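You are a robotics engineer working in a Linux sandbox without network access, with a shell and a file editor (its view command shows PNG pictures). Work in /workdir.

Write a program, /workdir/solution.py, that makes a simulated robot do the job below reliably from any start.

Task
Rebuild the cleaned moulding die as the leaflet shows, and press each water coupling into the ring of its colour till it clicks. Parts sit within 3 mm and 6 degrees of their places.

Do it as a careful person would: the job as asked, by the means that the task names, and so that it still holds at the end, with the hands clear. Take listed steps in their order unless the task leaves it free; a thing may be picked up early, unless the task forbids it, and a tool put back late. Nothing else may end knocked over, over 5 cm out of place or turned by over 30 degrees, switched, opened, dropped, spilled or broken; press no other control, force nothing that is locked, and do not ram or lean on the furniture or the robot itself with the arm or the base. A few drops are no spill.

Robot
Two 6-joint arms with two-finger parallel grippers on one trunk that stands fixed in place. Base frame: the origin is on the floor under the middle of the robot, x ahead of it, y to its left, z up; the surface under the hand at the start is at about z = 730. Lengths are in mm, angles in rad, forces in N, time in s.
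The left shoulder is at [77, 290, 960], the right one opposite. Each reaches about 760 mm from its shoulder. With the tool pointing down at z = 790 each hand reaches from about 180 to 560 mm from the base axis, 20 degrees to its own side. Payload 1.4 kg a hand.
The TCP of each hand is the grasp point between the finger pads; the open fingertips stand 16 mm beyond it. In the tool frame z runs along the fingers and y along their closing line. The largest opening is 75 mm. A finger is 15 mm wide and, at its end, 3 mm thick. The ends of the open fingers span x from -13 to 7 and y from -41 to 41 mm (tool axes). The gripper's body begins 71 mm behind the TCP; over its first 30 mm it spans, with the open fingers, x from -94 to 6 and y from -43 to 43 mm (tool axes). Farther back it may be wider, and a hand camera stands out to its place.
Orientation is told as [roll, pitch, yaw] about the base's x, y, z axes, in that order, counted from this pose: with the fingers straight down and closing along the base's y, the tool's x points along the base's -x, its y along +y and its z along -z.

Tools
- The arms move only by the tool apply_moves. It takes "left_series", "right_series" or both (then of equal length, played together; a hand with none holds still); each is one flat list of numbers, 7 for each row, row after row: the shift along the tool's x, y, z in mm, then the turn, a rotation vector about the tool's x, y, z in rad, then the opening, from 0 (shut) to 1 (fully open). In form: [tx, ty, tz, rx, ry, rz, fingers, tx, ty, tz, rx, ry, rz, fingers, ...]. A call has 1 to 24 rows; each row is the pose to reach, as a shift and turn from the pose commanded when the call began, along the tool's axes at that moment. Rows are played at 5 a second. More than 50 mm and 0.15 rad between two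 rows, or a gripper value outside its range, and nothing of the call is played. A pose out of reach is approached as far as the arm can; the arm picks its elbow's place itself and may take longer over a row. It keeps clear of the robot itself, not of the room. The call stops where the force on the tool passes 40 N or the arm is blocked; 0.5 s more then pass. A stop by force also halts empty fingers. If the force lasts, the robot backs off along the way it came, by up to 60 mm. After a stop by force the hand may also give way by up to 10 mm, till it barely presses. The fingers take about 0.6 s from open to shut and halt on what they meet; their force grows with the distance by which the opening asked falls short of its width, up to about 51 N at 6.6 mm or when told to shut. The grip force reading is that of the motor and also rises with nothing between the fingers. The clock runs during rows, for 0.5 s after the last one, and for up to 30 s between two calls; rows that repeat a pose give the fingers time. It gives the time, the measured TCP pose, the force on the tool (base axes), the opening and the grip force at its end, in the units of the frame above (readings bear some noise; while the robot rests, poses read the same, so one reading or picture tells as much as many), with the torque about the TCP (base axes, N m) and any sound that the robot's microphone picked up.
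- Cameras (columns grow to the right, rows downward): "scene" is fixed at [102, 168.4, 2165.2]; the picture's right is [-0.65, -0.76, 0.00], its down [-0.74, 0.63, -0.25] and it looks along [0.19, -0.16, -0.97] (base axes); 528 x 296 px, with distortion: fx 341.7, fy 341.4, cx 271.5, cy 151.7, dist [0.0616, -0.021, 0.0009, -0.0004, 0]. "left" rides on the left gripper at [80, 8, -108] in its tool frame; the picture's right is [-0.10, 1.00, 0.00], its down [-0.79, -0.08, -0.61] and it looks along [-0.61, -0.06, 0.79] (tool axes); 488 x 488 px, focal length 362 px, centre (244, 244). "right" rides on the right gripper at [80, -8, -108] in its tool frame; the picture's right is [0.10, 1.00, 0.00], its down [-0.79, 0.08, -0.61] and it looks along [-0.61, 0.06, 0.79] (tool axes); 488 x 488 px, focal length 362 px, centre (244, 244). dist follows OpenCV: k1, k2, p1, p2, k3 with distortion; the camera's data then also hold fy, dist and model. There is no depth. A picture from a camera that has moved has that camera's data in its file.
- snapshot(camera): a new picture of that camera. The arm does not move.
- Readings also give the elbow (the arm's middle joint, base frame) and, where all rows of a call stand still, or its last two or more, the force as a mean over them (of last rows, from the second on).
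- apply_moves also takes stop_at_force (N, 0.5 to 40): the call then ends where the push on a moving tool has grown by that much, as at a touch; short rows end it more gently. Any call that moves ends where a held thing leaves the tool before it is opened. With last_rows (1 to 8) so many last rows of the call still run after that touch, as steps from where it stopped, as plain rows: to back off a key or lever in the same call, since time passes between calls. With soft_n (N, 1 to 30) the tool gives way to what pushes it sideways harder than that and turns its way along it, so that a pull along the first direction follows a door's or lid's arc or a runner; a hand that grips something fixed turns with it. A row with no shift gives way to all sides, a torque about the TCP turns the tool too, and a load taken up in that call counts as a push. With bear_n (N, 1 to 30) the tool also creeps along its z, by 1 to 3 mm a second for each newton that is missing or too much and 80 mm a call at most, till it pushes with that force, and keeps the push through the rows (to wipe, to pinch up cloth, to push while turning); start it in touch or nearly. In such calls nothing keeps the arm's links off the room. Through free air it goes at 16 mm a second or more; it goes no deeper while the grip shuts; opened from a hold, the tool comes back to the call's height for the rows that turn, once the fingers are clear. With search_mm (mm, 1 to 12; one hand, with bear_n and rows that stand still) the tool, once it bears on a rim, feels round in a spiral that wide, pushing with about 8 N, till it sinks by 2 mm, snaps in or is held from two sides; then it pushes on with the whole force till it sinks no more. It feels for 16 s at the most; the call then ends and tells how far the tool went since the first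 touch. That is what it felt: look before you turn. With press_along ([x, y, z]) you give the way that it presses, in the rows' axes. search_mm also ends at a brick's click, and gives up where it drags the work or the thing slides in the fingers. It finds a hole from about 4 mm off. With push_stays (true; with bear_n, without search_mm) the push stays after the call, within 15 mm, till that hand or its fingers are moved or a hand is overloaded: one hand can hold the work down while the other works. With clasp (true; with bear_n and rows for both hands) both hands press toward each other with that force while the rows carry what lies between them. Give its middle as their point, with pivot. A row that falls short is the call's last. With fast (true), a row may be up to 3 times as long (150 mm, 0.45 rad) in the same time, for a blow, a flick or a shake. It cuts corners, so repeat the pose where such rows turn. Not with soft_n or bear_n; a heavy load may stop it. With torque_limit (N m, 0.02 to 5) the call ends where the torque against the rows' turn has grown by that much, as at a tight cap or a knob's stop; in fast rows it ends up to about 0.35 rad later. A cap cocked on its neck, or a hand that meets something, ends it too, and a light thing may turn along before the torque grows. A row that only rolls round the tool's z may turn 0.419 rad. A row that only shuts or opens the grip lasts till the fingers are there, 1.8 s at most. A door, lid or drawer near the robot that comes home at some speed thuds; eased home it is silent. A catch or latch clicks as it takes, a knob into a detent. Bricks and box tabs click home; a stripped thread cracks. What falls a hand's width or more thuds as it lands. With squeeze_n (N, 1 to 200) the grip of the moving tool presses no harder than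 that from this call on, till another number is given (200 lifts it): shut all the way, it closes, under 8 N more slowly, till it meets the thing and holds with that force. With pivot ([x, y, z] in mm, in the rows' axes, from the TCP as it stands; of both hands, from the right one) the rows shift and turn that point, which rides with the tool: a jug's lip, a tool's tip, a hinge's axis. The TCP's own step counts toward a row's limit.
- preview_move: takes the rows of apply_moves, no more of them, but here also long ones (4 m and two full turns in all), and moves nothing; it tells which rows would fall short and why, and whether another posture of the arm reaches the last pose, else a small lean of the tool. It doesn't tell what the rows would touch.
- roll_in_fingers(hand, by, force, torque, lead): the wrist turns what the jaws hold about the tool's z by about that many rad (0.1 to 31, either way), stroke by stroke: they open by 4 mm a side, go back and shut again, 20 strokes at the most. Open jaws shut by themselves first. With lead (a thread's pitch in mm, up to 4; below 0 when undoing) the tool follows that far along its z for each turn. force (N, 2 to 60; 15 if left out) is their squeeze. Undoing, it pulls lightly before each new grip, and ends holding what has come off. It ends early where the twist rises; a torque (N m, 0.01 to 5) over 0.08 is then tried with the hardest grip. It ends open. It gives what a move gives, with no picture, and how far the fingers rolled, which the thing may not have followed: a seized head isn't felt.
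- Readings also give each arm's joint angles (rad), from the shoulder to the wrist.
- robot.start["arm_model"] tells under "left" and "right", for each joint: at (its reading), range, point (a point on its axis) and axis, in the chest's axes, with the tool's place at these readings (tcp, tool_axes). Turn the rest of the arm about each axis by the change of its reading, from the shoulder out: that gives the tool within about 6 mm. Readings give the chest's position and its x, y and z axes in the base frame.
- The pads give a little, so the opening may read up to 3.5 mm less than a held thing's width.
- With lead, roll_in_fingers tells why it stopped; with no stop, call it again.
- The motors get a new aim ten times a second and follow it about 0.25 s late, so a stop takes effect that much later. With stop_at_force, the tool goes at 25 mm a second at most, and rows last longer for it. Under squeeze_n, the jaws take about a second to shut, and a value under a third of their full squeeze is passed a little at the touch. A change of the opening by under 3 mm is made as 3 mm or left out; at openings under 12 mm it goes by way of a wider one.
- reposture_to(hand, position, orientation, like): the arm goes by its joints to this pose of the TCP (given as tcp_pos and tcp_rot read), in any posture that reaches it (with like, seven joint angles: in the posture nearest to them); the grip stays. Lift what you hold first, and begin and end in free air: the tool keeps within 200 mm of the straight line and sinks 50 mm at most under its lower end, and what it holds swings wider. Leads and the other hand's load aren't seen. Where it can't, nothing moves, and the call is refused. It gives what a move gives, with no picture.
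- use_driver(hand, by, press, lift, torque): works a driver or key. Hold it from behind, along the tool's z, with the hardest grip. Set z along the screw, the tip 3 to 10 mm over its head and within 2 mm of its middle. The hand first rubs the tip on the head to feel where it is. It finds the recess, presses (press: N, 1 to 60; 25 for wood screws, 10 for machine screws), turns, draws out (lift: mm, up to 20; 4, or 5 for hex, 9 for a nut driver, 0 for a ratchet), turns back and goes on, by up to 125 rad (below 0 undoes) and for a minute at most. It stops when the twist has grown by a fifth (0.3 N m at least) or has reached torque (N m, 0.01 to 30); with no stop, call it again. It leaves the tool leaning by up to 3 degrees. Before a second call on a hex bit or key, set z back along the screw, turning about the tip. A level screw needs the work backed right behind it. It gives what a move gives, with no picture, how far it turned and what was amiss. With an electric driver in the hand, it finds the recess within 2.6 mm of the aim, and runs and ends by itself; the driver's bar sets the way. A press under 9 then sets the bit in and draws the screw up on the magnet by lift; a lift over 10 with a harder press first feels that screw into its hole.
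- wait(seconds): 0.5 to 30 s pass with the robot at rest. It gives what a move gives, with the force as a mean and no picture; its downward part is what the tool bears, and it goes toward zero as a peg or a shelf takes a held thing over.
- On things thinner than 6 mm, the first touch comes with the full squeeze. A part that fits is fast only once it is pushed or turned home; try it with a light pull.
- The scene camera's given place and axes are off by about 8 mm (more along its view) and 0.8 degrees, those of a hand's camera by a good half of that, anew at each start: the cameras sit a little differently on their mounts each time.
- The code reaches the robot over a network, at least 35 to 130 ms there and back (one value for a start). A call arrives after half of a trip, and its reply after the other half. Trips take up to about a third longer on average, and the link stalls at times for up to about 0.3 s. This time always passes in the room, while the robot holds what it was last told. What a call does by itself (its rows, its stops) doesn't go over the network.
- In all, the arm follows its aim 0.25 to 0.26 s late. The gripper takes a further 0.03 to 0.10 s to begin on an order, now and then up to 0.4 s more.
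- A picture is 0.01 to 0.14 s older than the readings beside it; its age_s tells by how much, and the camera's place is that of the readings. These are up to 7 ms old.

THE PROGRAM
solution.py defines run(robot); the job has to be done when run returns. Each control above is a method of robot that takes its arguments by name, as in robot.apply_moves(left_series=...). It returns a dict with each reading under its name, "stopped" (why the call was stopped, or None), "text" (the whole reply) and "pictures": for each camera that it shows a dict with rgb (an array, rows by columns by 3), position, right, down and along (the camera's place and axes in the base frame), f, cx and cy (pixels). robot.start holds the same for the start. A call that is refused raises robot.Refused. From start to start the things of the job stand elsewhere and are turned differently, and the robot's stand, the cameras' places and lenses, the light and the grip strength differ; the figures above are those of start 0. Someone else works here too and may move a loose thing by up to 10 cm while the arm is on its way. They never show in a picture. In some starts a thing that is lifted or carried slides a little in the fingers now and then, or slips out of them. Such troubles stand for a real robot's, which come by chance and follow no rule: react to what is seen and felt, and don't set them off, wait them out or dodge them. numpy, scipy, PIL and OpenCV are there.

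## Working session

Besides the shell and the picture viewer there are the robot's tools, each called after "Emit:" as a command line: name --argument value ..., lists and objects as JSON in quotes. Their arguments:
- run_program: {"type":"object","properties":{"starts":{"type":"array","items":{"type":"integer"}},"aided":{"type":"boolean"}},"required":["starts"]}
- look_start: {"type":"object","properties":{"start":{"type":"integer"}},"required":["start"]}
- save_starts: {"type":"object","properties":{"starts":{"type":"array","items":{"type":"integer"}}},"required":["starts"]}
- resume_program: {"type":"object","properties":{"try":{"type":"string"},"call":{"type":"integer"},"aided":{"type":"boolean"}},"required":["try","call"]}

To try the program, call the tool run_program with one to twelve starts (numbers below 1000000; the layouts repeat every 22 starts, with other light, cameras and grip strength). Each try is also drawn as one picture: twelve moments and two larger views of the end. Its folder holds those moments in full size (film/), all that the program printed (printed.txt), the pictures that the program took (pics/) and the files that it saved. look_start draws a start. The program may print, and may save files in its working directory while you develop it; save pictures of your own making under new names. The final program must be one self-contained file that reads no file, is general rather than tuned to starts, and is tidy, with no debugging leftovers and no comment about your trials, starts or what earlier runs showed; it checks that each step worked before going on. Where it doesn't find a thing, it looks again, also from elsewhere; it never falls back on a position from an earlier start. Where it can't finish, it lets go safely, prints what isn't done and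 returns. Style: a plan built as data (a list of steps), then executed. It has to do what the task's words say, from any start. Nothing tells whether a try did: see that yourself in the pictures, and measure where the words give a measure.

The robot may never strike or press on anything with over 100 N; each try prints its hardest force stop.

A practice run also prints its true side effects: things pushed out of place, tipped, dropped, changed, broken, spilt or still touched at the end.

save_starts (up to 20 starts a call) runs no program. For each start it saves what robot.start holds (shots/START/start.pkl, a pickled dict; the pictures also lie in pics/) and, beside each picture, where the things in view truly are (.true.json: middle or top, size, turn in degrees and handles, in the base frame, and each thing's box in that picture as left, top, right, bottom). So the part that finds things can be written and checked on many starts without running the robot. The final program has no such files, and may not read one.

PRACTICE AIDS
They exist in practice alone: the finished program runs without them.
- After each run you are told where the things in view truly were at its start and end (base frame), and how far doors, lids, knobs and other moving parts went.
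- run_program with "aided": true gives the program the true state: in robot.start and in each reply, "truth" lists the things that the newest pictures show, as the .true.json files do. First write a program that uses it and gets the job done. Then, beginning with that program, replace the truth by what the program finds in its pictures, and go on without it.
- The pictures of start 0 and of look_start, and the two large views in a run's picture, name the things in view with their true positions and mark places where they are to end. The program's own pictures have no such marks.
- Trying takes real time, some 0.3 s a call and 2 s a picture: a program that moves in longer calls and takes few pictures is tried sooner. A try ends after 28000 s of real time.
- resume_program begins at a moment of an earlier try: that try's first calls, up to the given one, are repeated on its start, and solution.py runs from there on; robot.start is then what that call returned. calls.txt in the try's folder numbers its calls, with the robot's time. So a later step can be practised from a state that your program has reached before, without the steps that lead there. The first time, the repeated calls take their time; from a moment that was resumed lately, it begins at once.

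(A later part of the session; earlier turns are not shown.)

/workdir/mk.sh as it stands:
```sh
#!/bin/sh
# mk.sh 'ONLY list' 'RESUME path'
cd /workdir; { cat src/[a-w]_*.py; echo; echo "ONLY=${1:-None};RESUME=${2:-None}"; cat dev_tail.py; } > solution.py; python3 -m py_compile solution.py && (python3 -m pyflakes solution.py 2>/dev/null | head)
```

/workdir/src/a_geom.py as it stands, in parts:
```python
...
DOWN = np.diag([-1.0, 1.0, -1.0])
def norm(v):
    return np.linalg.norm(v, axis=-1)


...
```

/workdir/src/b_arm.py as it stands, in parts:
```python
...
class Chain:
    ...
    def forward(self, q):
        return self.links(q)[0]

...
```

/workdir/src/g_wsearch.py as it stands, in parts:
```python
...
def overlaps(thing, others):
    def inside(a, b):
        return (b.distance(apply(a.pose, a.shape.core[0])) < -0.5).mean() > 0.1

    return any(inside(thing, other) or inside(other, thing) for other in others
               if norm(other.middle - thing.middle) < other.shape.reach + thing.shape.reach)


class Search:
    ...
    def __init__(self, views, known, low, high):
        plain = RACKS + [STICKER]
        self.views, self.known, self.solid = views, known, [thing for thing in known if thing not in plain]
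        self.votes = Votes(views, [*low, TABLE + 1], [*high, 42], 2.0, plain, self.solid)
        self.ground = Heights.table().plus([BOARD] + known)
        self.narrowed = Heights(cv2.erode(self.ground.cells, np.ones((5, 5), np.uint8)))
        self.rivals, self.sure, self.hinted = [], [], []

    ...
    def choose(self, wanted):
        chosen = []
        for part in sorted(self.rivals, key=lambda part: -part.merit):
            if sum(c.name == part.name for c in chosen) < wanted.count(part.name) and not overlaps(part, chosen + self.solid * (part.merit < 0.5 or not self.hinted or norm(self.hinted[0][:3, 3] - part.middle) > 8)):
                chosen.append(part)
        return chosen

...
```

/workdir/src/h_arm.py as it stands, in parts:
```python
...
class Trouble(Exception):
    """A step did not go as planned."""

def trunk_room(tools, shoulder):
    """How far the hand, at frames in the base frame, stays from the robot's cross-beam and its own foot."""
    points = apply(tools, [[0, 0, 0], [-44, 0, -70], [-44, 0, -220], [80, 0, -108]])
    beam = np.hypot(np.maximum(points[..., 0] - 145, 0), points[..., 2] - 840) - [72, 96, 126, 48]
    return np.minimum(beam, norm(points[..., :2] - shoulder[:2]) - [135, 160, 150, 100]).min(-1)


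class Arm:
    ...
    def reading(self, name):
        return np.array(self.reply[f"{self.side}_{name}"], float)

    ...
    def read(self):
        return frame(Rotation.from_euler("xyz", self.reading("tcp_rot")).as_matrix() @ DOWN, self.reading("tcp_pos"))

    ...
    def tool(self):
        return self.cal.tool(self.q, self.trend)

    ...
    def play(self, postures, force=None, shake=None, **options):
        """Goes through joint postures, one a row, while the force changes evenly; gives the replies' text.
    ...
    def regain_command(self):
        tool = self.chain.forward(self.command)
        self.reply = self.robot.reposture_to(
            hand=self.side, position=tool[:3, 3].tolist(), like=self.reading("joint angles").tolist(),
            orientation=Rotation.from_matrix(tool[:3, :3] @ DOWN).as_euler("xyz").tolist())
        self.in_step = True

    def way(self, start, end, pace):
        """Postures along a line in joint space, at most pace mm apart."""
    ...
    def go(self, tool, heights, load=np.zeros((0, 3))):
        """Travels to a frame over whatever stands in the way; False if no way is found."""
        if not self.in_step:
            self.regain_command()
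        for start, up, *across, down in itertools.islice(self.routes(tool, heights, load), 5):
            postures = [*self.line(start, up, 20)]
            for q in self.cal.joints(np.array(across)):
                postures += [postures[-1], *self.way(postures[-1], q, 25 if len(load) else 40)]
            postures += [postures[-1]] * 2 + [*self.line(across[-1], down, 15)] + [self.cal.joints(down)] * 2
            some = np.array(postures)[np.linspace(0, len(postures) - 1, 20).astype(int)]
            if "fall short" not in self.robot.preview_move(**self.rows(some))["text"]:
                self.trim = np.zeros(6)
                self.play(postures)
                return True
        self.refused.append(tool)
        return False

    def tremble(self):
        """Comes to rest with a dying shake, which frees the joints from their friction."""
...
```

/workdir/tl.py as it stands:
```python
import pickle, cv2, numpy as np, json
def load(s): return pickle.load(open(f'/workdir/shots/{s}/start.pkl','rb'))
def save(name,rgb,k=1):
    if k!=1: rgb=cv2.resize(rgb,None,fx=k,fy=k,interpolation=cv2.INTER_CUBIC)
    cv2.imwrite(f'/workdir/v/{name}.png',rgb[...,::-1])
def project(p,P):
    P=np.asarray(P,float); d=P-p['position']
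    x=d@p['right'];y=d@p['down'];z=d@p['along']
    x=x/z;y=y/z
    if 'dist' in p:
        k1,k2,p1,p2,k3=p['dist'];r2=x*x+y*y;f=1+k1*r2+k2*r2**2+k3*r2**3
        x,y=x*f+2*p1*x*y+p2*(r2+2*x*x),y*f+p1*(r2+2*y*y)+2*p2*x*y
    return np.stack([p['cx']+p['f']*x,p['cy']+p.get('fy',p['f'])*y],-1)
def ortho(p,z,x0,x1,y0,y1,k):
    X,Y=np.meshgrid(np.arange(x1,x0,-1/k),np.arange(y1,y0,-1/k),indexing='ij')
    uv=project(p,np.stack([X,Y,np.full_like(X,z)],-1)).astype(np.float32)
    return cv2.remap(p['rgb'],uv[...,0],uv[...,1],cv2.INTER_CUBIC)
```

```bash
cd /workdir && cat src/l_job.py dev_tail.py
```

```text
# -------------------------------------------------------------------- the job

@dataclass(frozen=True)
class Step:
    """A part goes depth mm deep into the hole at (x, y), whose mouth is at the given height."""

    name: str
    x: float
    y: float
    depth: float
    mouth: float = 0.0
    click: bool = False


PLAN = [*(Step(f"{metal} insert", 0, y, 16) for metal, y in (("copper", 60), ("steel", 0), ("brass", -60))),
        *(Step("short core pin", -12, y, 15, 14) for y in (-60, 0, 60)),
        *(Step("tall core pin", 12, y, 15, 14) for y in (-60, 0, 60)),
        *(Step("lock block", 0, y, 15) for y in (108, -108)),
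        Step("sprue bush", -54, 0, 18),
        *(Step(f"{colour} water coupling", x, y, 12, click=True) for colour, x, y in RINGS),
        *(Step("thick guide pillar" if r > 8 else "guide pillar", x, y, 20) for x, y, r in PILLAR_HOLES)]

# Views of the die that calibrate an arm: distance, heading, lean and roll of the hand.
FIRST_LOOKS = [(400, 0.3, 0.3, 0), (300, 1.1, 0.1, 0.25), (280, 0.5, 0.55, 0), (290, -0.8, 0.1, -0.3),
               (270, -0.5, 0.5, 0.3), (280, 0.2, -0.15, 0), (280, 1.0, 0.3, -0.35)]
BENCH_AREA = [-226, -540], [250, 540]
TIPS = np.array([1.0, 0, 10])


def unexplored():
    """Heights that allow for anything on the bench and for the leaflet behind it."""
    x, y = (corner + np.arange(size) for corner, size in zip(Heights.CORNER, Heights.SIZE))
    leaflet = np.minimum(TABLE + (x[:, None] - 115) * 1.96, 230) * (np.abs(y) < 330)
    return Heights(np.maximum(45, leaflet).astype(np.float32))


class Job:
    def __init__(self, robot):
        self.base = frame(p=[-428, -20, TABLE - BENCH_HEIGHT])
        self.arms = [Arm(robot, side, self.base) for side in ("left", "right")]
        self.bench, self.active, self.views = Bench([step.name for step in PLAN]), self.arms[1], []
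        self.explored = False

    # Getting about

    def heights(self, without=None):
        return self.bench.heights(without) if self.explored else unexplored()

    def park(self):
        arm, self.active = self.active, None
        if arm:
            arm.go(arm.cal.base @ frame(tool_axes(0.5 * arm.sign, 0.1), [280, 470 * arm.sign, 930]), self.heights())

    def go(self, arm, tool, load=None):
        """Moves an arm to a frame, with the other one out of its way; False if no way is found."""
        if self.active is not arm:
            self.park()
        self.active = arm
        return arm.go(tool, self.heights(load.part), load.points) if load else arm.go(tool, self.heights())

    # Looking

    def calibrate(self, arm):
        """Learns from pictures of the die where the arm and its camera truly are."""
        arm.cal.base, views, target = self.base, [], 15 * arm.sign * EY
        for distance, heading, lean, roll in FIRST_LOOKS * 2:
            if len(arm.cal.samples) == len(FIRST_LOOKS):
                break
            tools = viewpoints(arm, target, distance + steps(-40, 40, 40), self.heights(), steps(-0.2, 0.6, 0.1),
                               [roll * arm.sign], 30 if views else 45)
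            wanted = tool_axes(arm.radial(target) + heading * arm.sign, lean, roll * arm.sign)
            unlike = norm(turn_of(tools[:, :3, :3] @ wanted.T))
            unlike += np.abs(norm(apply(tools, arm.cal.mount()[:3, 3]) - target) - distance) / 200
            if not any(self.go(arm, tool) for tool in tools[np.argsort(unlike)[:4]]):
                continue
            view = arm.look()
            guess, covariance = view.camera, find_die(view)
            if covariance is None:
                continue
            if not self.views + views:
                error, spot = view.camera @ inv(guess), view.ground(view.lens.centre, 0)
                arm.cal.base = (frame(turn(turn_of(error[:3, :3]) * EZ), spot)
                                @ frame(p=-apply(inv(error), spot) * [1, 1, 0]) @ self.base)
            arm.cal.learn(*view.readings, view.camera, covariance)
            views.append(view)
        if len(views) < 4:
            raise Trouble(f"the {arm.side} camera does not find the die")
        fingers = View(np.mean([view.rgb for view in views], 0), arm.lens, arm.cal.mount(), np.ones(arm.lens.size, np.float32))
        covariance = align_camera(fingers, finger_outline(), (8, 5, 3, 2, 2), (3, 0.01))[2]
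        arm.cal.learn_mount(fingers.camera, covariance)
        self.base = arm.cal.foot(arm.cal.x)
        return views

    def look_over(self, arm, x, y, count, distances):
        """Pictures of the bench at these spots, from many sides."""
        spots = np.c_[x, y, 0 * x]
        spots[:, 2] = self.bench.ground.at(spots) + 10
        tools = viewpoints(arm, spots[::len(spots) // 35 + 1], distances, self.heights())
        return [self.bench.look(arm) for tool in tour(arm, tools, spots, self.bench.heights(), count) if self.go(arm, tool)]

    def look_over_side(self, arm):
        x, y = combinations(np.arange(-220, 215, 30), np.arange(-30, 520, 30) * arm.sign)
        beside = (np.abs(x) > 80) | (np.abs(y) > 130) | self.explored
        arm.opening = OPENING
        return self.look_over(arm, x[beside], y[beside], 12, [270, 340])

    def survey(self):
        """Calibrates both arms and finds all the parts."""
        for arm in self.arms:
            views = self.calibrate(arm)
            views += self.look_over_side(arm)
            arm.cal.local = np.eye(4)
            for view in views:
                view.camera = arm.cal.tool(*view.readings) @ arm.cal.mount()
                self.bench.align(view, False, self.bench.things())
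            balance(views)
            self.views += views
        bench = self.bench
        bench.furniture = find_furniture(self.views)
        bench.ground = bench.ground.plus(bench.furniture)
        bench.search(self.views, *BENCH_AREA)
        self.explored = True

    def search_near(self, arm, lost, reach=130):
        """Looks afresh at the bench round a part that is no longer as it was, and finds again what is missing."""
        bench, spot = self.bench, lost.middle[:2]
        x, y = combinations(*[c + steps(-reach, reach, 26) for c in spot])
        near = (np.hypot(x - spot[0], y - spot[1]) < reach) & (x > -230) & (x < 215)
        arm.opening = OPENING
        views = self.look_over(arm, x[near], y[near], 7, [220, 290])
        bench.loose.remove(lost)
        bench.search(views, np.maximum(spot - reach - 20, [-230, -600]), spot + reach + 20, lost)

    def search_all(self):
        """Looks over the whole bench again."""
        views = [view for arm in self.arms for view in self.look_over_side(arm)]
        self.bench.search(views, *BENCH_AREA)

    # Carrying

    def clear_above(self, arm, tool, direction, least, load=None):
        """The nearest frame back along a direction at which the hand can shake without touching anything."""
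        points = hand_points(arm.opening, arm.cal.mount())
        points = np.vstack([hand_points(load.width, arm.cal.mount()), load.points]) if load else points
        tools = shifted(tool, steps(least, least + 90, 3)[:, None] * direction)
        clear = self.heights(load and load.part).grown(6).headroom(apply(tools, points)) > 9
        return tools[clear.argmax() if clear.any() else -1]

    def back_off(self, arm, load=None):
        """Draws the hand up after a stop."""
        with contextlib.suppress(Trouble):
            arm.slide(self.clear_above(arm, arm.aim, way_out(arm.aim), 25, load), 6)

    def take(self, part, move):
        """Picks a part up; None if it turns out not to be as the move assumes."""
        arm, before = move.arm, part.pose
        arm.opening = min(move.width + 2 * move.play, OPENING)
        hover = self.clear_above(arm, move.tool, way_out(move.tool), 25)
        if not self.go(arm, hover):
            return None
        if not self.bench.confirm(part, self.bench.look(arm)):
            self.search_near(arm, part)
            return None
        if norm(difference(part.pose, before) * [1, 1, 1, 20, 20, 20]) > 3.5:
            return None
        hover, tool = part.pose @ inv(before) @ np.array([hover, move.tool])
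        arm.settle(hover, TIPS)
        arm.creep(tool, TIPS)
        if norm(arm.miss(TIPS)) > 4:
            raise Trouble(f"something is in the way at the {part.name}")
        shift = apply(inv(arm.tool), part.middle) - move.held[:3, 3]
        load = Load(part, shifted(move.held, shift * [1, 0, 1]), move.width)
        arm.grip(0, 3)
        if not -4.5 < arm.gap - move.width < 2.5:
            raise Trouble(f"the grip on the {part.name} is not as it should be")
        arm.point, load.rise = load.held[:3, 3], hover[2, 3] - tool[2, 3]
        return load

    def choose_put(self, arm, load, places, room):
        """The place and the tool's frame there that suit the way a part is held; it may be let go early."""
        grips, options = Grips([load.held], [load.width], [0]), [(np.inf, None, None)]
        for place in places:
            i, early = combinations(np.arange(len(place.poses)), [0, 1.5, 3] + [5, 8] * (place.depth > 0))
            poses = shifted(place.poses[i], early[:, None] * EZ)
            tools = poses @ inv(load.held)
            risks = rate(arm, poses, grips, room)[0][:, 0] + place.putting(grips)[i, 0] + 0.12 * early
            risks += 0.15 * np.abs(arm.cal.joints(tools) - arm.posture).max(1)
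            options.append((risks.min(), place, tools[risks.argmin()]))
        return min(options, key=lambda option: option[0])[1:]

    def bring(self, arm, load, place):
        """Brings a part to rest just above a place, or else above any free one: (the place, the tool's frame there)."""
        room, part, looked = self.bench.room(load.part), load.part, False
        for tries_left in range(5, -1, -1):
            place, tool = self.choose_put(arm, load, [place] if place else [], room)
            if not place:
                place, tool = self.choose_put(arm, load, stages(part.shape, self.bench.things(part)), room)
            if not place:
                break
            hover = self.clear_above(arm, tool, EZ, place.depth + 13, load)
            off = difference(hover, arm.tool)
            if looked and (norm(off[:2]) < 5 and norm(off[3:]) < 0.08 or not tries_left):
                arm.settle(hover, load.tip)
                return place, tool
            if looked and norm(off[:2]) < 15 and norm(off[3:]) < 0.2:
                arm.slide(shifted(hover, max(arm.aim[2, 3] - hover[2, 3], 0) * EZ))
            elif not self.go(arm, shifted(hover, max(70 - (hover @ arm.cal.mount())[2, 3], 0) * EZ), load):
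                looked = False
                continue
            looked = load.measure(arm, self.bench.look(arm, load))
        raise Trouble(f"no place for the {part.name} as it is held")

    def enter(self, arm, load, tool, place):
        """Feels a part into a hole, till the tool is as low as this frame has it; whether it got there."""
        def short():
            return apply(arm.tool, load.tip)[2] - bottom

        bottom, light = apply(tool, load.tip)[2], arm.force
        arm.creep(shifted(tool, (place.mouth + 1 - bottom) * EZ), load.tip)
        arm.slide(shifted(tool, max(place.mouth - 7 - bottom, 0) * EZ), 2)
        if short() < place.mouth - bottom - 4:
            arm.slide(shifted(tool, -EZ), 3)
        if short() > 1:
            arm.play([arm.posture] * 4, light - 3.5)
        if short() > 2:
            arm.play([arm.posture] * 2, light)
            arm.feel(10)
        if short() > 2:
            load.measure(arm, self.bench.look(arm, load))
        return short() < 2 and (arm.tool @ load.held)[2, 2] > 0.994

    def press(self, arm):
        """Pushes straight down, harder and harder, till it clicks."""
        clicked = False
        for force in (8, 14, 20, 26, 32):
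            clicked = clicked or "click" in arm.play([arm.posture] * 4, -force)
        arm.play([arm.posture] * 10, 0.0)
        return clicked

    def put(self, arm, load, place, click):
        """Puts a part down and lets go: the place that it went to, or None if it is still in the hand."""
        wanted, part = place, load.part
        place, tool = self.bring(arm, load, place)
        if place.slack or not place.depth:
            arm.creep(tool, load.tip)
        elif click and place is wanted:
            if not self.enter(arm, load, shifted(tool, (place.depth - 7) * EZ), place):
                raise Trouble(f"the {part.name} does not go in")
            self.press(arm)
        elif not self.enter(arm, load, tool, place):
            raise Trouble(f"the {part.name} does not go in")
        if place.depth and not place.slack:
            arm.trim = np.zeros(6)
            arm.play([arm.q] * 2, 0.0)
        else:
            arm.play([arm.posture] * 2, 0.0)
        part.pose = frame((place.pose if place.slack else tool @ load.held)[:3, :3], place.pose[:3, 3])
        arm.grip(load.width + 10, 3)
        self.back_off(arm)
        return place

    def carry(self, part, move, click=False):
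        """Takes a part and puts it down: the place that it went to, or None."""
        arm = move.arm
        try:
            load = self.take(part, move)
        except Trouble as trouble:
            print(trouble)
            arm.grip(move.width + 2 * move.play)
            self.back_off(arm)
            self.search_near(arm, part)
            return None
        if not load:
            return None
        pick = arm.aim
        for place in [move.place] * 3 + [None] * 2:
            try:
                arm.play([arm.posture] * 2, weight(part.shape))
                arm.slide(shifted(arm.aim, load.rise * EZ), 6)
                return self.put(arm, load, place, click)
            except Trouble as trouble:
                print(trouble)
                if arm.empty:
                    break
        else:
            with contextlib.suppress(Trouble):
                self.go(arm, self.clear_above(arm, pick, EZ, 5, load), load)
        part.pose, arm.force = arm.tool @ load.held, 0.0
        arm.grip(load.width + 10)
        self.back_off(arm)
        self.search_near(arm, part)
        return None

    # The steps

    def seat(self, step):
        """The place at which a step's part belongs; a pin's hole is where its insert has come to lie."""
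        shape, spot = SHAPES[step.name], np.array([step.x, step.y, step.mouth], float)
        for part in self.bench.fitted:
            for x, y, _ in getattr(part.shape, "holes", ()):
                off = apply(part.pose, [x, y, part.shape.half[2]]) - spot
                spot += np.clip(off, -0.5, 0.5) * [0.6, 0.6, 0] * (norm(off) < 5)
        return Place(shape, frame(p=spot + (shape.half[2] - step.depth) * EZ), step.depth)

    def choose_move(self, name, seat):
        """The part of this name that is easiest to bring to a seat, and its first move."""
        bench, options = self.bench, []
        for staged in (False, True):
            for part in [part for part in bench.loose if part.name == name]:
                between = stages(part.shape, bench.things(part)) if staged else []
                move = first_move(self.arms, part, [seat], between, bench.room(part))
                options += [(part, move)] if move else []
            if any(move.risk < 1.7 for _, move in options):
                break
        return min(options, key=lambda option: option[1].risk, default=(None, None))

    def fit(self, step):
        """Carries out one step; whether its part is seen in its place."""
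        bench, seat, searched = self.bench, self.seat(step), False
        for arm in self.arms:
            arm.refused.clear()
        for _ in range(12):
            part, move = self.choose_move(step.name, seat)
            if not move:
                if searched or step.name not in bench.missing():
                    return False
                searched = True
                self.search_all()
                continue
            place = self.carry(part, move, step.click and move.place is seat)
            if place and not bench.confirm(part, bench.look(move.arm), place):
                self.search_near(move.arm, part)
            if bench.accept(step.name, seat):
                return True
        return False


def run(robot):
    job = Job(robot)
    job.survey()
    for step in PLAN:
        if not job.fit(step):
            print("not done:", step.name)
    job.park()


# ===== dev tail
import pickle,time,glob,traceback,re
np.set_printoptions(precision=1,suppress=True,linewidth=200,formatter=dict(float=lambda x:f'{x:.1f}'))
LOG=open('log.txt','w');SHEET=[];RECS=[];ST=dict(call=0,t=0,pic=0,tag='',job=None,step=0,truth=None);T0=time.time()
_print=print
def print(*a,**k): _print(*a,**k) if k else note('PRINT',*a)
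def note(*a): print(f"[{ST['call']} {ST['t']:.0f}s]",*a,file=LOG,flush=True)
class Spy:
    def __init__(s,r): s.r=r;s.start=r.start
    def __getattr__(s,n):
        def f(**k):
            ST['call']+=1;r=getattr(s.r,n)(**k);ST['t']=r.get('time',ST['t'])
            if n=='snapshot': ST['pic']=ST['call'];ST['truth']=r.get('truth')
            t=r['text']
            if n=='preview_move':
                if 'fall short' in t: note('PREVIEW',t[:260].replace('\n',' '))
            elif r.get('stopped') or re.search('click|thud|sound|reach|crack',t): note('TEXT',n,r.get('stopped'),'|',' '.join(l for l in t.split('\n') if not re.match('(left|right)[_ ]|chest|time',l))[:300])
            ST['last']=r if n!='preview_move' and n!='snapshot' else ST.get('last')
            return r
        return f
def _crop(v,c,size,k):
    z=unit(c-v.eye);x=unit(cross(z,v.camera[:3,1]));y=cross(z,x);t=(np.arange(int(size*k))-size*k/2)/k
    im=cv2.remap(v.rgb,v.project(c+t[None,:,None]*x+t[:,None,None]*y).astype(np.float32),None,cv2.INTER_CUBIC)
    return (255*(im/255.)**.7).astype(np.uint8),lambda Q:np.c_[(d:=(Q-v.eye)*(norm(c-v.eye)/((Q-v.eye)@z))[:,None])@x,d@y]*k+size*k/2
def shot(thing,view,text):
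    size=max(60,2.6*thing.shape.reach);im,to=_crop(view,thing.middle,size,160/size);im=cv2.resize(im,(160,160))
    for p in np.rint(to(thing.outline(view.eye)[0][::2])).astype(int):
        if 0<=p[0]<160 and 0<=p[1]<160: im[p[1],p[0]]=(0,255,0)
    cv2.putText(im,text,(2,11),0,.38,(255,255,0));SHEET.append(im)
def wrapf(owner,name,after=None,before=None):
    f=owner[name] if isinstance(owner,dict) else getattr(owner,name)
    def g(*a,**k):
        b=before(*a,**k) if before else None
        r=f(*a,**k)
        if after: after(r,b,*a,**k)
        return r
    if isinstance(owner,dict): owner[name]=g
    else: setattr(owner,name,g)
def die_at():
    d=np.mean([inv(a.cal.foot(a.cal.x))[:2,3] for a in ST['job'].arms],0);return np.r_[np.round((d-[28,20])/50)*50+[28,20],773]
def versus(name,pose):
    T=[(norm(np.array(t['centre'])-die_at()-pose[:3,3]),i) for i,t in enumerate(ST['truth'] or []) if t['name']==name]
    if not T: return ''
    t=ST['truth'][min(T)[1]];e=pose[:3,3]-(np.array(t['centre'])-die_at());h=unit(-ST['job'].active.tool[:3,0]*[1,1,0])
    return f"ERR {np.array([e@h,e@cross(EZ,h),e[2]])} tilt {np.degrees(np.arccos(np.clip(pose[2,2],-1,1))):.0f}/{t['tilt']}"
def _bf(r,b,thing,view,*a):
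    name=next(n for n,s in SHAPES.items() if s is thing.shape);W=ST['job'].active.tool@r[0] if ST['tag']=='hand' else r[0]
    d=difference(r[0],thing.pose);note('  fit',ST['tag'],'pic',ST['pic'],f'share {r[1]:.2f}','d',d[:3],np.degrees(d[3:]),'at',r[0][:3,3],versus(name,W));shot(Thing(thing.shape,r[0]),view,f"{ST['pic']} {ST['tag']} {r[1]:.2f}")
    RECS.append(dict(tag=ST['tag'],pic=ST['pic'],camera=view.camera,prior=thing.pose,fit=r[0],share=r[1],name=next(n for n,s in SHAPES.items() if s is thing.shape),side=ST['job'].active.side,gap=ST['job'].active.gap,mount=ST['job'].active.cal.mount(),truth=ST['truth'],tool=ST['job'].active.tool,die=die_at(),rgb=view.rgb))
wrapf(globals(),'best_fit',_bf)
for _o,_n,_t in ((Bench,'confirm','see'),(Load,'measure','hand')): wrapf(_o,_n,before=lambda *a,_t=_t,**k:ST.update(tag=_t))
wrapf(Bench,'align',lambda r,b,s,v,rough,bl:ST['job'].explored and note('  align',rough,r[0],'moved',apply(v.camera@inv(b),g:=v.ground([244,200],0) if v.eye[2]>40 else v.eye)-g),lambda s,v,*a:v.camera)
wrapf(Arm,'settle',lambda r,b,s,tool,p:note('  settled',s.miss(p),'calls',ST['call']-b),lambda *a:ST['call'])
wrapf(Arm,'creep',lambda r,b,s,tool,p:note('  crept to',tool[:3,3],'miss',s.miss(p),'F',s.reading('wrist_force')))
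wrapf(Arm,'feel',lambda r,b,s,f:note('  FEEL moved',s.tool[:3,3]-b[:3,3],' '.join(l for l in s.reply['text'].split('\n') if not re.match('(left|right)[_ ]|chest|time',l))[:300]),lambda s,f:s.tool)
wrapf(Arm,'grip',lambda r,b,s,o,*a,**k:note('  grip',round(o,1),'gap',s.gap,'N',s.reading('grip_force'),'miss',s.miss(TIPS)))
wrapf(Arm,'play',lambda r,b,s,p,force=None,**k:force is not None and force<b-2.9 and force!=0 and note('  push',round(force,1),'miss',s.miss(TIPS),'F',s.reading('wrist_force'),'click' in r),lambda s,*a,**k:s.force)
wrapf(Arm,'go',lambda r,*a,**k:r or note('  NO ROUTE',a[2][:3,3]))
wrapf(Job,'enter',lambda r,b,s,arm,load,tool,place:note('  enter',r,'tip xy off',(apply(arm.tool,load.tip)-apply(tool,load.tip))[:2],'depth',round(place.mouth-apply(arm.tool,load.tip)[2],1),'F',arm.reading('wrist_force')))
wrapf(Job,'take',lambda r,*a:note(' took',bool(r)),lambda s,p,m:note(' TAKE',p.name,p.middle,f"up{p.pose[2,2]:.2f} {m.arm.side} risk {m.risk:.2f} lean {np.arcsin(-m.tool[2,0]):+.2f} roll {m.tool[2,1]:+.2f} w{m.width:.0f}+{m.play:.0f} held",m.held[:3,3],'->',m.place.pose[:3,3],round(m.place.pose[2,2])))
wrapf(Job,'bring',lambda r,b,s,arm,load,place:note('  brought',r[0].pose[:3,3],f'lean {np.arcsin(-r[1][2,0]):+.2f}','early',round((r[1]@load.held)[2,3]-r[0].pose[2,3],1)))
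wrapf(Job,'search_near',lambda r,b,s,arm,lost:note(' SEARCHED',lost.name,lost.middle,'new',[(p.name,p.middle.round(1).tolist(),round(float(p.pose[2,2]),2),round(float(p.merit),2)) for p in s.bench.loose if p not in b],'missing',s.bench.missing()),lambda s,*a:list(s.bench.loose))
def dump(job):
    T=lambda L:[(t.name,t.pose,2*t.shape.half) for t in L];b=job.bench
    return dict(step=ST['step'],call=ST['call'],t=ST['t'],loose=T(b.loose),fitted=T(b.fitted),furn=T(b.furniture),active=job.active and job.active.side,start={k:v for k,v in ST['start'].items()},
        arms=[dict(cal={k:v for k,v in vars(a.cal).items() if k!='chain'},gain=a.lens.gain,**{k:v for k,v in vars(a).items() if k not in('robot','cal','chain','lens','reply')}) for a in job.arms])
def restore(robot,c):
    now=robot.start;robot.start=c['start'];ST['start']=c['start'];job=Job(robot);b=job.bench;b.furniture=[Thing(Box(z,'grey'),p,n) for n,p,z in c['furn']];b.ground=b.ground.plus(b.furniture)
    b.loose,b.fitted=([Thing(SHAPES[n],p,n) for n,p,z in c[k]] for k in('loose','fitted'));job.explored=True;job.active=None
    for a,d in zip(job.arms,c['arms']):
        d=dict(d);vars(a.cal).update(d.pop('cal'));a.lens.gain=d.pop('gain');vars(a).update(d);a.reply=now if 'left_tcp_pos' in now else robot.wait(seconds=.5)
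        if a.side==c['active']: job.active=a
    ST.update(step=c['step'],call=c['call']);return job
def run(robot):
    robot=Spy(robot);res=[]
    try:
        if RESUME: job=ST['job']=restore(robot,pickle.load(open(RESUME,'rb')))
        else:
            ST['start']=dict(robot.start);job=ST['job']=Job(robot);job.survey()
            note('found',len(job.bench.loose),[(p.name,p.middle.round().tolist(),round(float(p.merit),2)) for p in job.bench.loose if p.merit<.66],'real',round(time.time()-T0))
        for i,step in enumerate(PLAN):
            if i<ST['step'] or ONLY and i not in ONLY: continue
            ST['step']=i;pickle.dump(dump(job),open(f"ck{i}_{ST['call']}.pkl",'wb'));note('STEP',i,step.name,step.x,step.y,'real',round(time.time()-T0))
            d=job.fit(step);res.append('+' if d else f'[{i}]');note('RESULT',d)
        job.park()
    except Exception:
        note(traceback.format_exc());_print(traceback.format_exc()[-400:])
    _print(''.join(res),'real',round(time.time()-T0))
    S=SHEET+[np.zeros((160,160,3),np.uint8)]*(-len(SHEET)%10)
    for k in range(0,len(S),60): cv2.imwrite(f'sheet{k//60}.jpg',np.vstack([np.hstack(S[i:i+10]) for i in range(k,min(k+60,len(S)),10)])[...,::-1])
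    pickle.dump(RECS,open('recs.pkl','wb'))
```

```bash
cd /workdir && cat dv.py; tail -30 runs/016_start6/log.txt | cut -c1-600; ls runs | tail -20; tail -5 top.txt
```

```text
import glob as _g
for _f in sorted(_g.glob('/workdir/src/[a-w]_*.py')): exec(compile(open(_f).read(),_f,'exec'))
import pickle,tl,time,sys
from tl import save
np.set_printoptions(precision=3,suppress=True,linewidth=170)
def proj(T,P,f=361.6): d=apply(inv(T),P);return 244+f*d[...,:2]/d[...,2:]
def tile(ims,n):
    ims=list(ims);ims+=[ims[0]*0]*(-len(ims)%n);return np.vstack([np.hstack(ims[i:i+n]) for i in range(0,len(ims),n)])
def survey_of(s):
    S=pickle.load(open(sorted(_g.glob(f'/workdir/runs/*_start{s}/survey.pkl'))[-1],'rb'));V=[];LL={k:Lens(S['start']['pictures'][k]) for k in ('left','right')}
    for v in S['views']:
        lens=LL[v['side']];w=View(v['rgb'],lens,v['camera'],lens.free(v['mount'],v['gap']));w.side=v['side'];w.tag=v['tag'];V.append(w)
    S['cals']={}
    for side,(b,x,n) in S['cal'].items():
        c=Calibration(Chain(S['start'],side),n,b);c.x=x;S['cals'][side]=c
    d=np.mean([inv(c.foot(c.x))[:2,3] for c in S['cals'].values()],0);die=np.round((d-[28,20])/50)*50+[28,20];S['die']=die;S['d']=d
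    for t in S['truth']: t['p']=np.array(t['centre'],float)-[die[0],die[1],773]
    return S,V
def mosaic(V,z,x0,x1,y0,y1,k):
    xs=np.arange(x1,x0,-1/k);O=[];N=[]
    for i in range(0,len(xs),60):
        X,Y=np.meshgrid(xs[i:i+60],np.arange(y1,y0,-1/k),indexing='ij');P=np.stack([X,Y,0*X+z],-1).astype(np.float32);A=[];n=0
        for v in V:
            px=v.project(P).astype(np.float32);im=cv2.remap(v.rgb,px,None,cv2.INTER_LINEAR);ok=(cv2.remap(v.free,px,None,cv2.INTER_LINEAR)>.99)&(unit(v.eye-P)[...,2]>.55);im[~ok]=255;A.append(im);n=n+ok
        A=np.sort(np.array(A),0);O.append(np.take_along_axis(A,(np.maximum(n-1,0)//2)[None,...,None],0)[0]*(n>0)[...,None].astype(np.uint8));N.append(n)
    return np.vstack(O),np.vstack(N)
def crop(v,c,size=50,k=5,up=None):
    "view re-aimed at c; size mm across"
    z=unit(c-v.eye);u=EZ if up is None else up;x=unit(cross(z,u));y=cross(z,x);t=(np.arange(size*k)-size*k/2)/k
    P=c+t[None,:,None]*x+t[:,None,None]*y
    im=cv2.remap(v.rgb,v.project(P).astype(np.float32),None,cv2.INTER_CUBIC)
    def to(Q):
        d=Q-v.eye;d=d*(norm(c-v.eye)/(d@z))[:,None];return np.c_[d@x,d@y]*k+size*k/2
    return im,to
def dots(im,px,col=(0,255,0)):
    for p in np.rint(px).astype(int):
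        if 0<=p[0]<im.shape[1]-1 and 0<=p[1]<im.shape[0]-1: im[p[1]:p[1]+2,p[0]:p[0]+2]=col
    return im
def bright(im,g=.7): return (255*(im/255.)**g).astype(np.uint8)
def survey(s):
    S,V=survey_of(s);C,X=pickle.load(open(f'/workdir/cache/cam{s}.pkl','rb'))
    for v,c in zip(V,C): v.camera=c
    for k in X: balance([v for v in V if v.side==k])
    for k in X: S['cals'][k].x=X[k]
    S['truth']=[t for t in S['truth'] if any(k in t['name'] for k in ('insert','pin','pillar','lock b','sprue','coupling'))]
    return S,V
def true_pose(t,flip=0):
    return t['p']
def truth(s): return [Thing(SHAPES[n],p,n) for n,p in pickle.load(open(f'/workdir/cache/true{s}.pkl','rb'))]
def furniture(s): return [Thing(Box(z,'grey'),p,n) for n,z,p in pickle.load(open('/workdir/cache/furn.pkl','rb'))[s]]

def found(s): return [Thing(SHAPES[n],p,n) for n,p in pickle.load(open(f'/workdir/cache/found{s}.pkl','rb'))]
COL={"copper insert":(230,120,60),"brass insert":(220,200,60),"steel insert":(190,190,200),"lock block":(90,60,90),"sprue bush":(255,230,120),"blue water coupling":(60,110,255),"red water coupling":(255,50,50),"guide pillar":(160,255,160),"thick guide pillar":(40,200,40),"tall core pin":(255,0,255),"short core pin":(255,255,255)}
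def plan_view(things,furn,k=.7):
    H=Heights.table().plus([BOARD,DIE]+RACKS+furn);im=np.repeat(np.clip((H.cells-TABLE)*2+30,0,130)[...,None],3,2).astype(np.uint8)
    for t in things:
        m=Heights.table().plus([t]).cells>TABLE+.5;im[m]=COL[t.name]
    im=im[90:620,170:1260][::-1,::-1];return cv2.resize(im,None,fx=k,fy=k,interpolation=cv2.INTER_AREA)
def mkarms(s):
    S,V=survey(s);R=type('R',(),{'start':S['start']})();arms=[]
    for side in ('left','right'):
        a=Arm(R,side,S['cals'][side].base);a.cal=S['cals'][side];arms.append(a)
    return arms
SEATS=[("copper insert",0,60,0,15),("steel insert",0,0,0,15),("brass insert",0,-60,0,15)]+[("short core pin",-12,y,16.5,15) for y in (60,0,-60)]+[("tall core pin",12,y,23.5,15) for y in (60,0,-60)]+[("lock block",0,y,0,15) for y in (108,-108)]+[("sprue bush",-54,0,-2.5,18)]+[(c+" water coupling",x,y,7,12) for c,x,y in RINGS]+[(("thick " if r>8 else "")+"guide pillar",x,y,16,20) for x,y,r in PILLAR_HOLES]
def desc(m):
    z=m.tool[:3,2];return f"{m.arm.side[0]} r{m.risk:.2f} lean{np.arcsin(-m.tool[2,0]):+.2f} roll{m.tool[2,1]:+.2f} w{m.width:.0f}+{m.play:.0f} ->{m.place.pose[:3,3].round(0).astype(int).tolist()}{'^' if m.place.pose[2,2]>.9 else '_'}"

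def restore(path):
    c=pickle.load(open(path,'rb'));robot=type('R',(),{'start':c['start']})();job=Job(robot);b=job.bench
    b.furniture=[Thing(Box(z,'grey'),p,n) for n,p,z in c['furn']];b.ground=b.ground.plus(b.furniture)
    b.loose,b.fitted=([Thing(SHAPES[n],p,n) for n,p,z in c[k]] for k in('loose','fitted'));job.explored=True;job.active=None
    for a,d in zip(job.arms,c['arms']):
        d=dict(d);vars(a.cal).update(d.pop('cal'));a.lens.gain=d.pop('gain');vars(a).update(d)
    return job
[141 178s] TEXT apply_moves None | 
[141 178s] Traceback (most recent call last):
  File "solution.py", line 2103, in run
    ST['start']=dict(robot.start);job=ST['job']=Job(robot);job.survey()
                                                           ~~~~~~~~~~^^
  File "solution.py", line 1787, in survey
    views += self.look_over_side(arm)
             ~~~~~~~~~~~~~~~~~~~^^^^^
  File "solution.py", line 1781, in look_over_side
    return self.look_over(arm, x[beside], y[beside], 12, [270, 340])
           ~~~~~~~~~~~~~~^^^^^^^^^^^^^^^^^^^^^^^^^^^^^^^^^^^^^^^^^^^
  File "solution.py", line 1775, in look_over
    return [self.bench.look(arm) for tool in tour(arm, tools, spots, self.bench.heights(), count) if self.go(arm, tool)]
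                                                                                                     ~~~~~~~^^^^^^^^^^^
  File "solution.py", line 1735, in go
    return arm.go(tool, self.heights(load.part), load.points) if load else arm.go(tool, self.heights())
                                                                           ~~~~~~^^^^^^^^^^^^^^^^^^^^^^
  File "solution.py", line 2058, in g
    r=f(*a,**k)
  File "solution.py", line 1243, in go
    self.play(postures)
    ~~~~~~~~~^^^^^^^^^^
  File "solution.py", line 2058, in g
    r=f(*a,**k)
  File "solution.py", line 1197, in play
    raise Trouble(f"the {self.side} arm: {self.reply['stopped'] or 'fell short'}")
<run_path>.Trouble: the right arm: fell short

011_start12
011_start13
011_start14
011_start15
011_start16
011_start17
011_start18
011_start19
012_start0
013_start1
014_start2
015_start0
015_start1
015_start2
016_start0
016_start1
016_start2
016_start3
016_start5
016_start6
    1 root      10 -10   65528  13460   9888 S   0.0   0.3   0:38.29 process_a+
    2 root      20   0       0      0      0 S   0.0   0.0   0:00.00 kthreadd
    3 root      20   0       0      0      0 S   0.0   0.0   0:00.00 pool_work+
    4 root       0 -20       0      0      0 I   0.0   0.0   0:00.00 kworker/R+
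    5 root       0 -20       0      0      0 I   0.0   0.0   0:00.00 kworker/R+
```

```bash
cd /workdir && ls runs/016_start6 | head; tail -5 runs/016_start6/calls.txt | cut -c1-700; cat runs/016_start6/log.txt | head -20 | cut -c1-400; grep -h "out of reach" -r runs/*/printed.txt runs/*/log.txt | head -5 | cut -c1-500; cat evald.py
```

```text
calls.txt
film
film.png
log.txt
pics
printed.txt
recs.pkl
solution.py
137 173.5 s apply_moves
138 173.6 s snapshot
139 173.7 s preview_move
140 177.3 s apply_moves
141 178.1 s apply_moves
[141 178s] TEXT apply_moves None | 
[141 178s] Traceback (most recent call last):
  File "solution.py", line 2103, in run
    ST['start']=dict(robot.start);job=ST['job']=Job(robot);job.survey()
                                                           ~~~~~~~~~~^^
  File "solution.py", line 1787, in survey
    views += self.look_over_side(arm)
             ~~~~~~~~~~~~~~~~~~~^^^^^
  File "solution.py", line 1781, in look_over_side
    return self.look_over(arm, x[beside], y[beside], 12, [270, 340])
           ~~~~~~~~~~~~~~^^^^^^^^^^^^^^^^^^^^^^^^^^^^^^^^^^^^^^^^^^^
  File "solution.py", line 1775, in look_over
    return [self.bench.look(arm) for tool in tour(arm, tools, spots, self.bench.heights(), count) if self.go(arm, tool)]
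                                                                                                     ~~~~~~~^^^^^^^^^^^
  File "solution.py", line 1735, in go
    return arm.go(tool, self.heights(load.part), load.points) if load else arm.go(tool, self.heights())
                                                                           ~~~~~~^^^^^^^^^^^^^^^^^^^^^^
  File "solution.py", line 2058, in g
    r=f(*a,**k)
  File "solution.py", line 1243, in go
left hand out of reach, approached as far as the arm can: row 4 (row 4: joint 4 at its end (1 is at the shoulder); short by 12.0 mm and 0.0 rad)
REACH ['left hand out of reach, approached as far as the arm can: row 3 (row 3: the arm would meet the other arm; short by 4.0 mm and 0.0 rad)']
REACH ['right hand out of reach, approached as far as the arm can: row 1 (row 1: the arm would meet the other arm; short by 3.0 mm and 0.122 rad)']
REACH ['right hand out of reach, approached as far as the arm can: row 12 (row 12: joint 6 at its end (1 is at the shoulder); short by 0.0 mm and 0.122 rad)']
REACH ["right hand out of reach, approached as far as the arm can: row 12 (row 12: the arm would meet the robot's body; short by 24.0 mm and 0.07 rad)"]
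exec(open('dv.py').read())
WANT={"copper insert":1,"brass insert":1,"steel insert":1,"lock block":2,"sprue bush":1,"blue water coupling":2,"red water coupling":2,"guide pillar":3,"thick guide pillar":1,"tall core pin":3,"short core pin":3}
def err(a,b):
    if isinstance(a.shape,Turned): ang=np.arccos(np.clip(a.pose[:3,2]@b.pose[:3,2],-1,1))
    else: ang=min(norm(turn_of(a.pose[:3,:3]@np.diag(d)@b.pose[:3,:3].T)) for d in ([1,1,1],[-1,-1,1]))
    return norm(a.middle-b.middle),np.degrees(ang)
if __name__=='__main__':
 for s in map(int,sys.argv[1:]):
    S,V=survey(s);T=truth(s);t=time.time();Q=Search(V,[DIE]+RACKS+furniture(s),[-226,-540],[250,540]);F=Q.find([k for k,n in WANT.items() for _ in range(n)]);o=[]
    for f in F:
        m=[x for x in T if x.name==f.name and norm(x.middle-f.middle)<12];d=f'{f.name[:11]}@{f.middle.round(0)} m{f.merit:.2f}'
        if not m: o+=['NEW '+d]*int(f.merit<.66)
        else:
            e=err(f,m[0]);T.remove(m[0])
            if e[0]>2 or e[1]>4: o.append(f'OFF {e[0]:.1f}mm {e[1]:.0f}deg '+d)
            elif f.merit<.66: o.append('weak '+d)
    o+=[f'MISS {x.name} {x.middle.round(0)}' for x in T]
    rej=[r for r in sorted(Q.rivals,key=lambda r:-r.merit) if not any(norm(r.middle-f.middle)<15 for f in F)]
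    print(s,len(F),f'{time.time()-t:.0f}s','best false',[(r.name[:9],r.middle.round(0).tolist(),round(float(r.merit),2)) for r in rej[:1]],*['\n    '+x for x in o],flush=True)
    pickle.dump([(f.name,f.pose) for f in F],open(f'cache/found{s}.pkl','wb'))
```

```bash
cd /workdir && python3 - <<'E'
import re
def sub(f,a,b,n=1):
    s=open(f).read();assert s.count(a)>=1,(f,a);open(f,'w').write(s.replace(a,b) if n==0 else s.replace(a,b,n))
sub('src/g_wsearch.py','''            if sum(c.name == part.name for c in chosen) < wanted.count(part.name) and not overlaps(part, chosen + self.solid * (part.merit < 0.5 or not self.hinted or norm(self.hinted[0][:3, 3] - part.middle) > 8)):
                chosen.append(part)
''','''            expected = part.merit > 0.5 and any(norm(pose[:3, 3] - part.middle) < 8 for pose in self.hinted)
            if (sum(c.name == part.name for c in chosen) < wanted.count(part.name)
                    and not overlaps(part, chosen if expected else chosen + self.solid)):
                chosen.append(part)
''')
sub('src/h_arm.py','''        tool = self.chain.forward(self.command)
        self.reply = self.robot.reposture_to(
            hand=self.side, position=tool[:3, 3].tolist(), like=self.reading("joint angles").tolist(),
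            orientation=Rotation.from_matrix(tool[:3, :3] @ DOWN).as_euler("xyz").tolist())
        self.in_step = True
''','''        tool = self.chain.forward(self.command)
        with contextlib.suppress(self.robot.Refused):
            self.reply = self.robot.reposture_to(
                hand=self.side, position=tool[:3, 3].tolist(), like=self.reading("joint angles").tolist(),
                orientation=Rotation.from_matrix(tool[:3, :3] @ DOWN).as_euler("xyz").tolist())
            self.in_step = True
''')
sub('src/h_arm.py','''                self.trim = np.zeros(6)
                self.play(postures)
                return True
        self.refused.append(tool)
''','''                self.trim = np.zeros(6)
                with contextlib.suppress(Stopped):
                    self.play(postures)
                    return True
                break
        self.refused.append(tool)
''')
sub('src/h_arm.py','''def trunk_room(''','''class Stopped(Trouble):
    """An arm did not get where it was told to go."""


def trunk_room(''')
sub('src/h_arm.py','''raise Trouble(f"the {self.side} arm: {self.reply['stopped']''','''raise Stopped(f"the {self.side} arm: {self.reply['stopped']''')
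sub('dev_tail.py',"re.match('(left|right)[_ ]|chest|time',l)","re.match('(left|right)_|chest|time',l)",0)
sub('dev_tail.py',"def __init__(s,r): s.r=r;s.start=r.start","def __init__(s,r): s.r=r;s.start=r.start;s.Refused=r.Refused")
E
ulimit -v 2500000; export OMP_NUM_THREADS=1; ./mk.sh; timeout 500 python3 evald.py 0 3 7 2>&1 | cut -c1-200
```

```text
0 20 9s best false [('tall core', [60.0, -261.0, -5.0], 0.25)]
3 20 25s best false [('sprue bus', [106.0, -434.0, -29.0], 0.35)] 
    weak guide pilla@[  21. -267.    1.] m0.65 
    weak red water c@[ -20. -210.  -13.] m0.62
7 20 13s best false [('blue wate', [242.0, -532.0, -23.0], 0.32)] 
    OFF 0.0mm 90deg copper inse@[  9. 426. -21.] m0.82 
    OFF 1.2mm 13deg short core @[-118.  474.  -37.] m0.70
```

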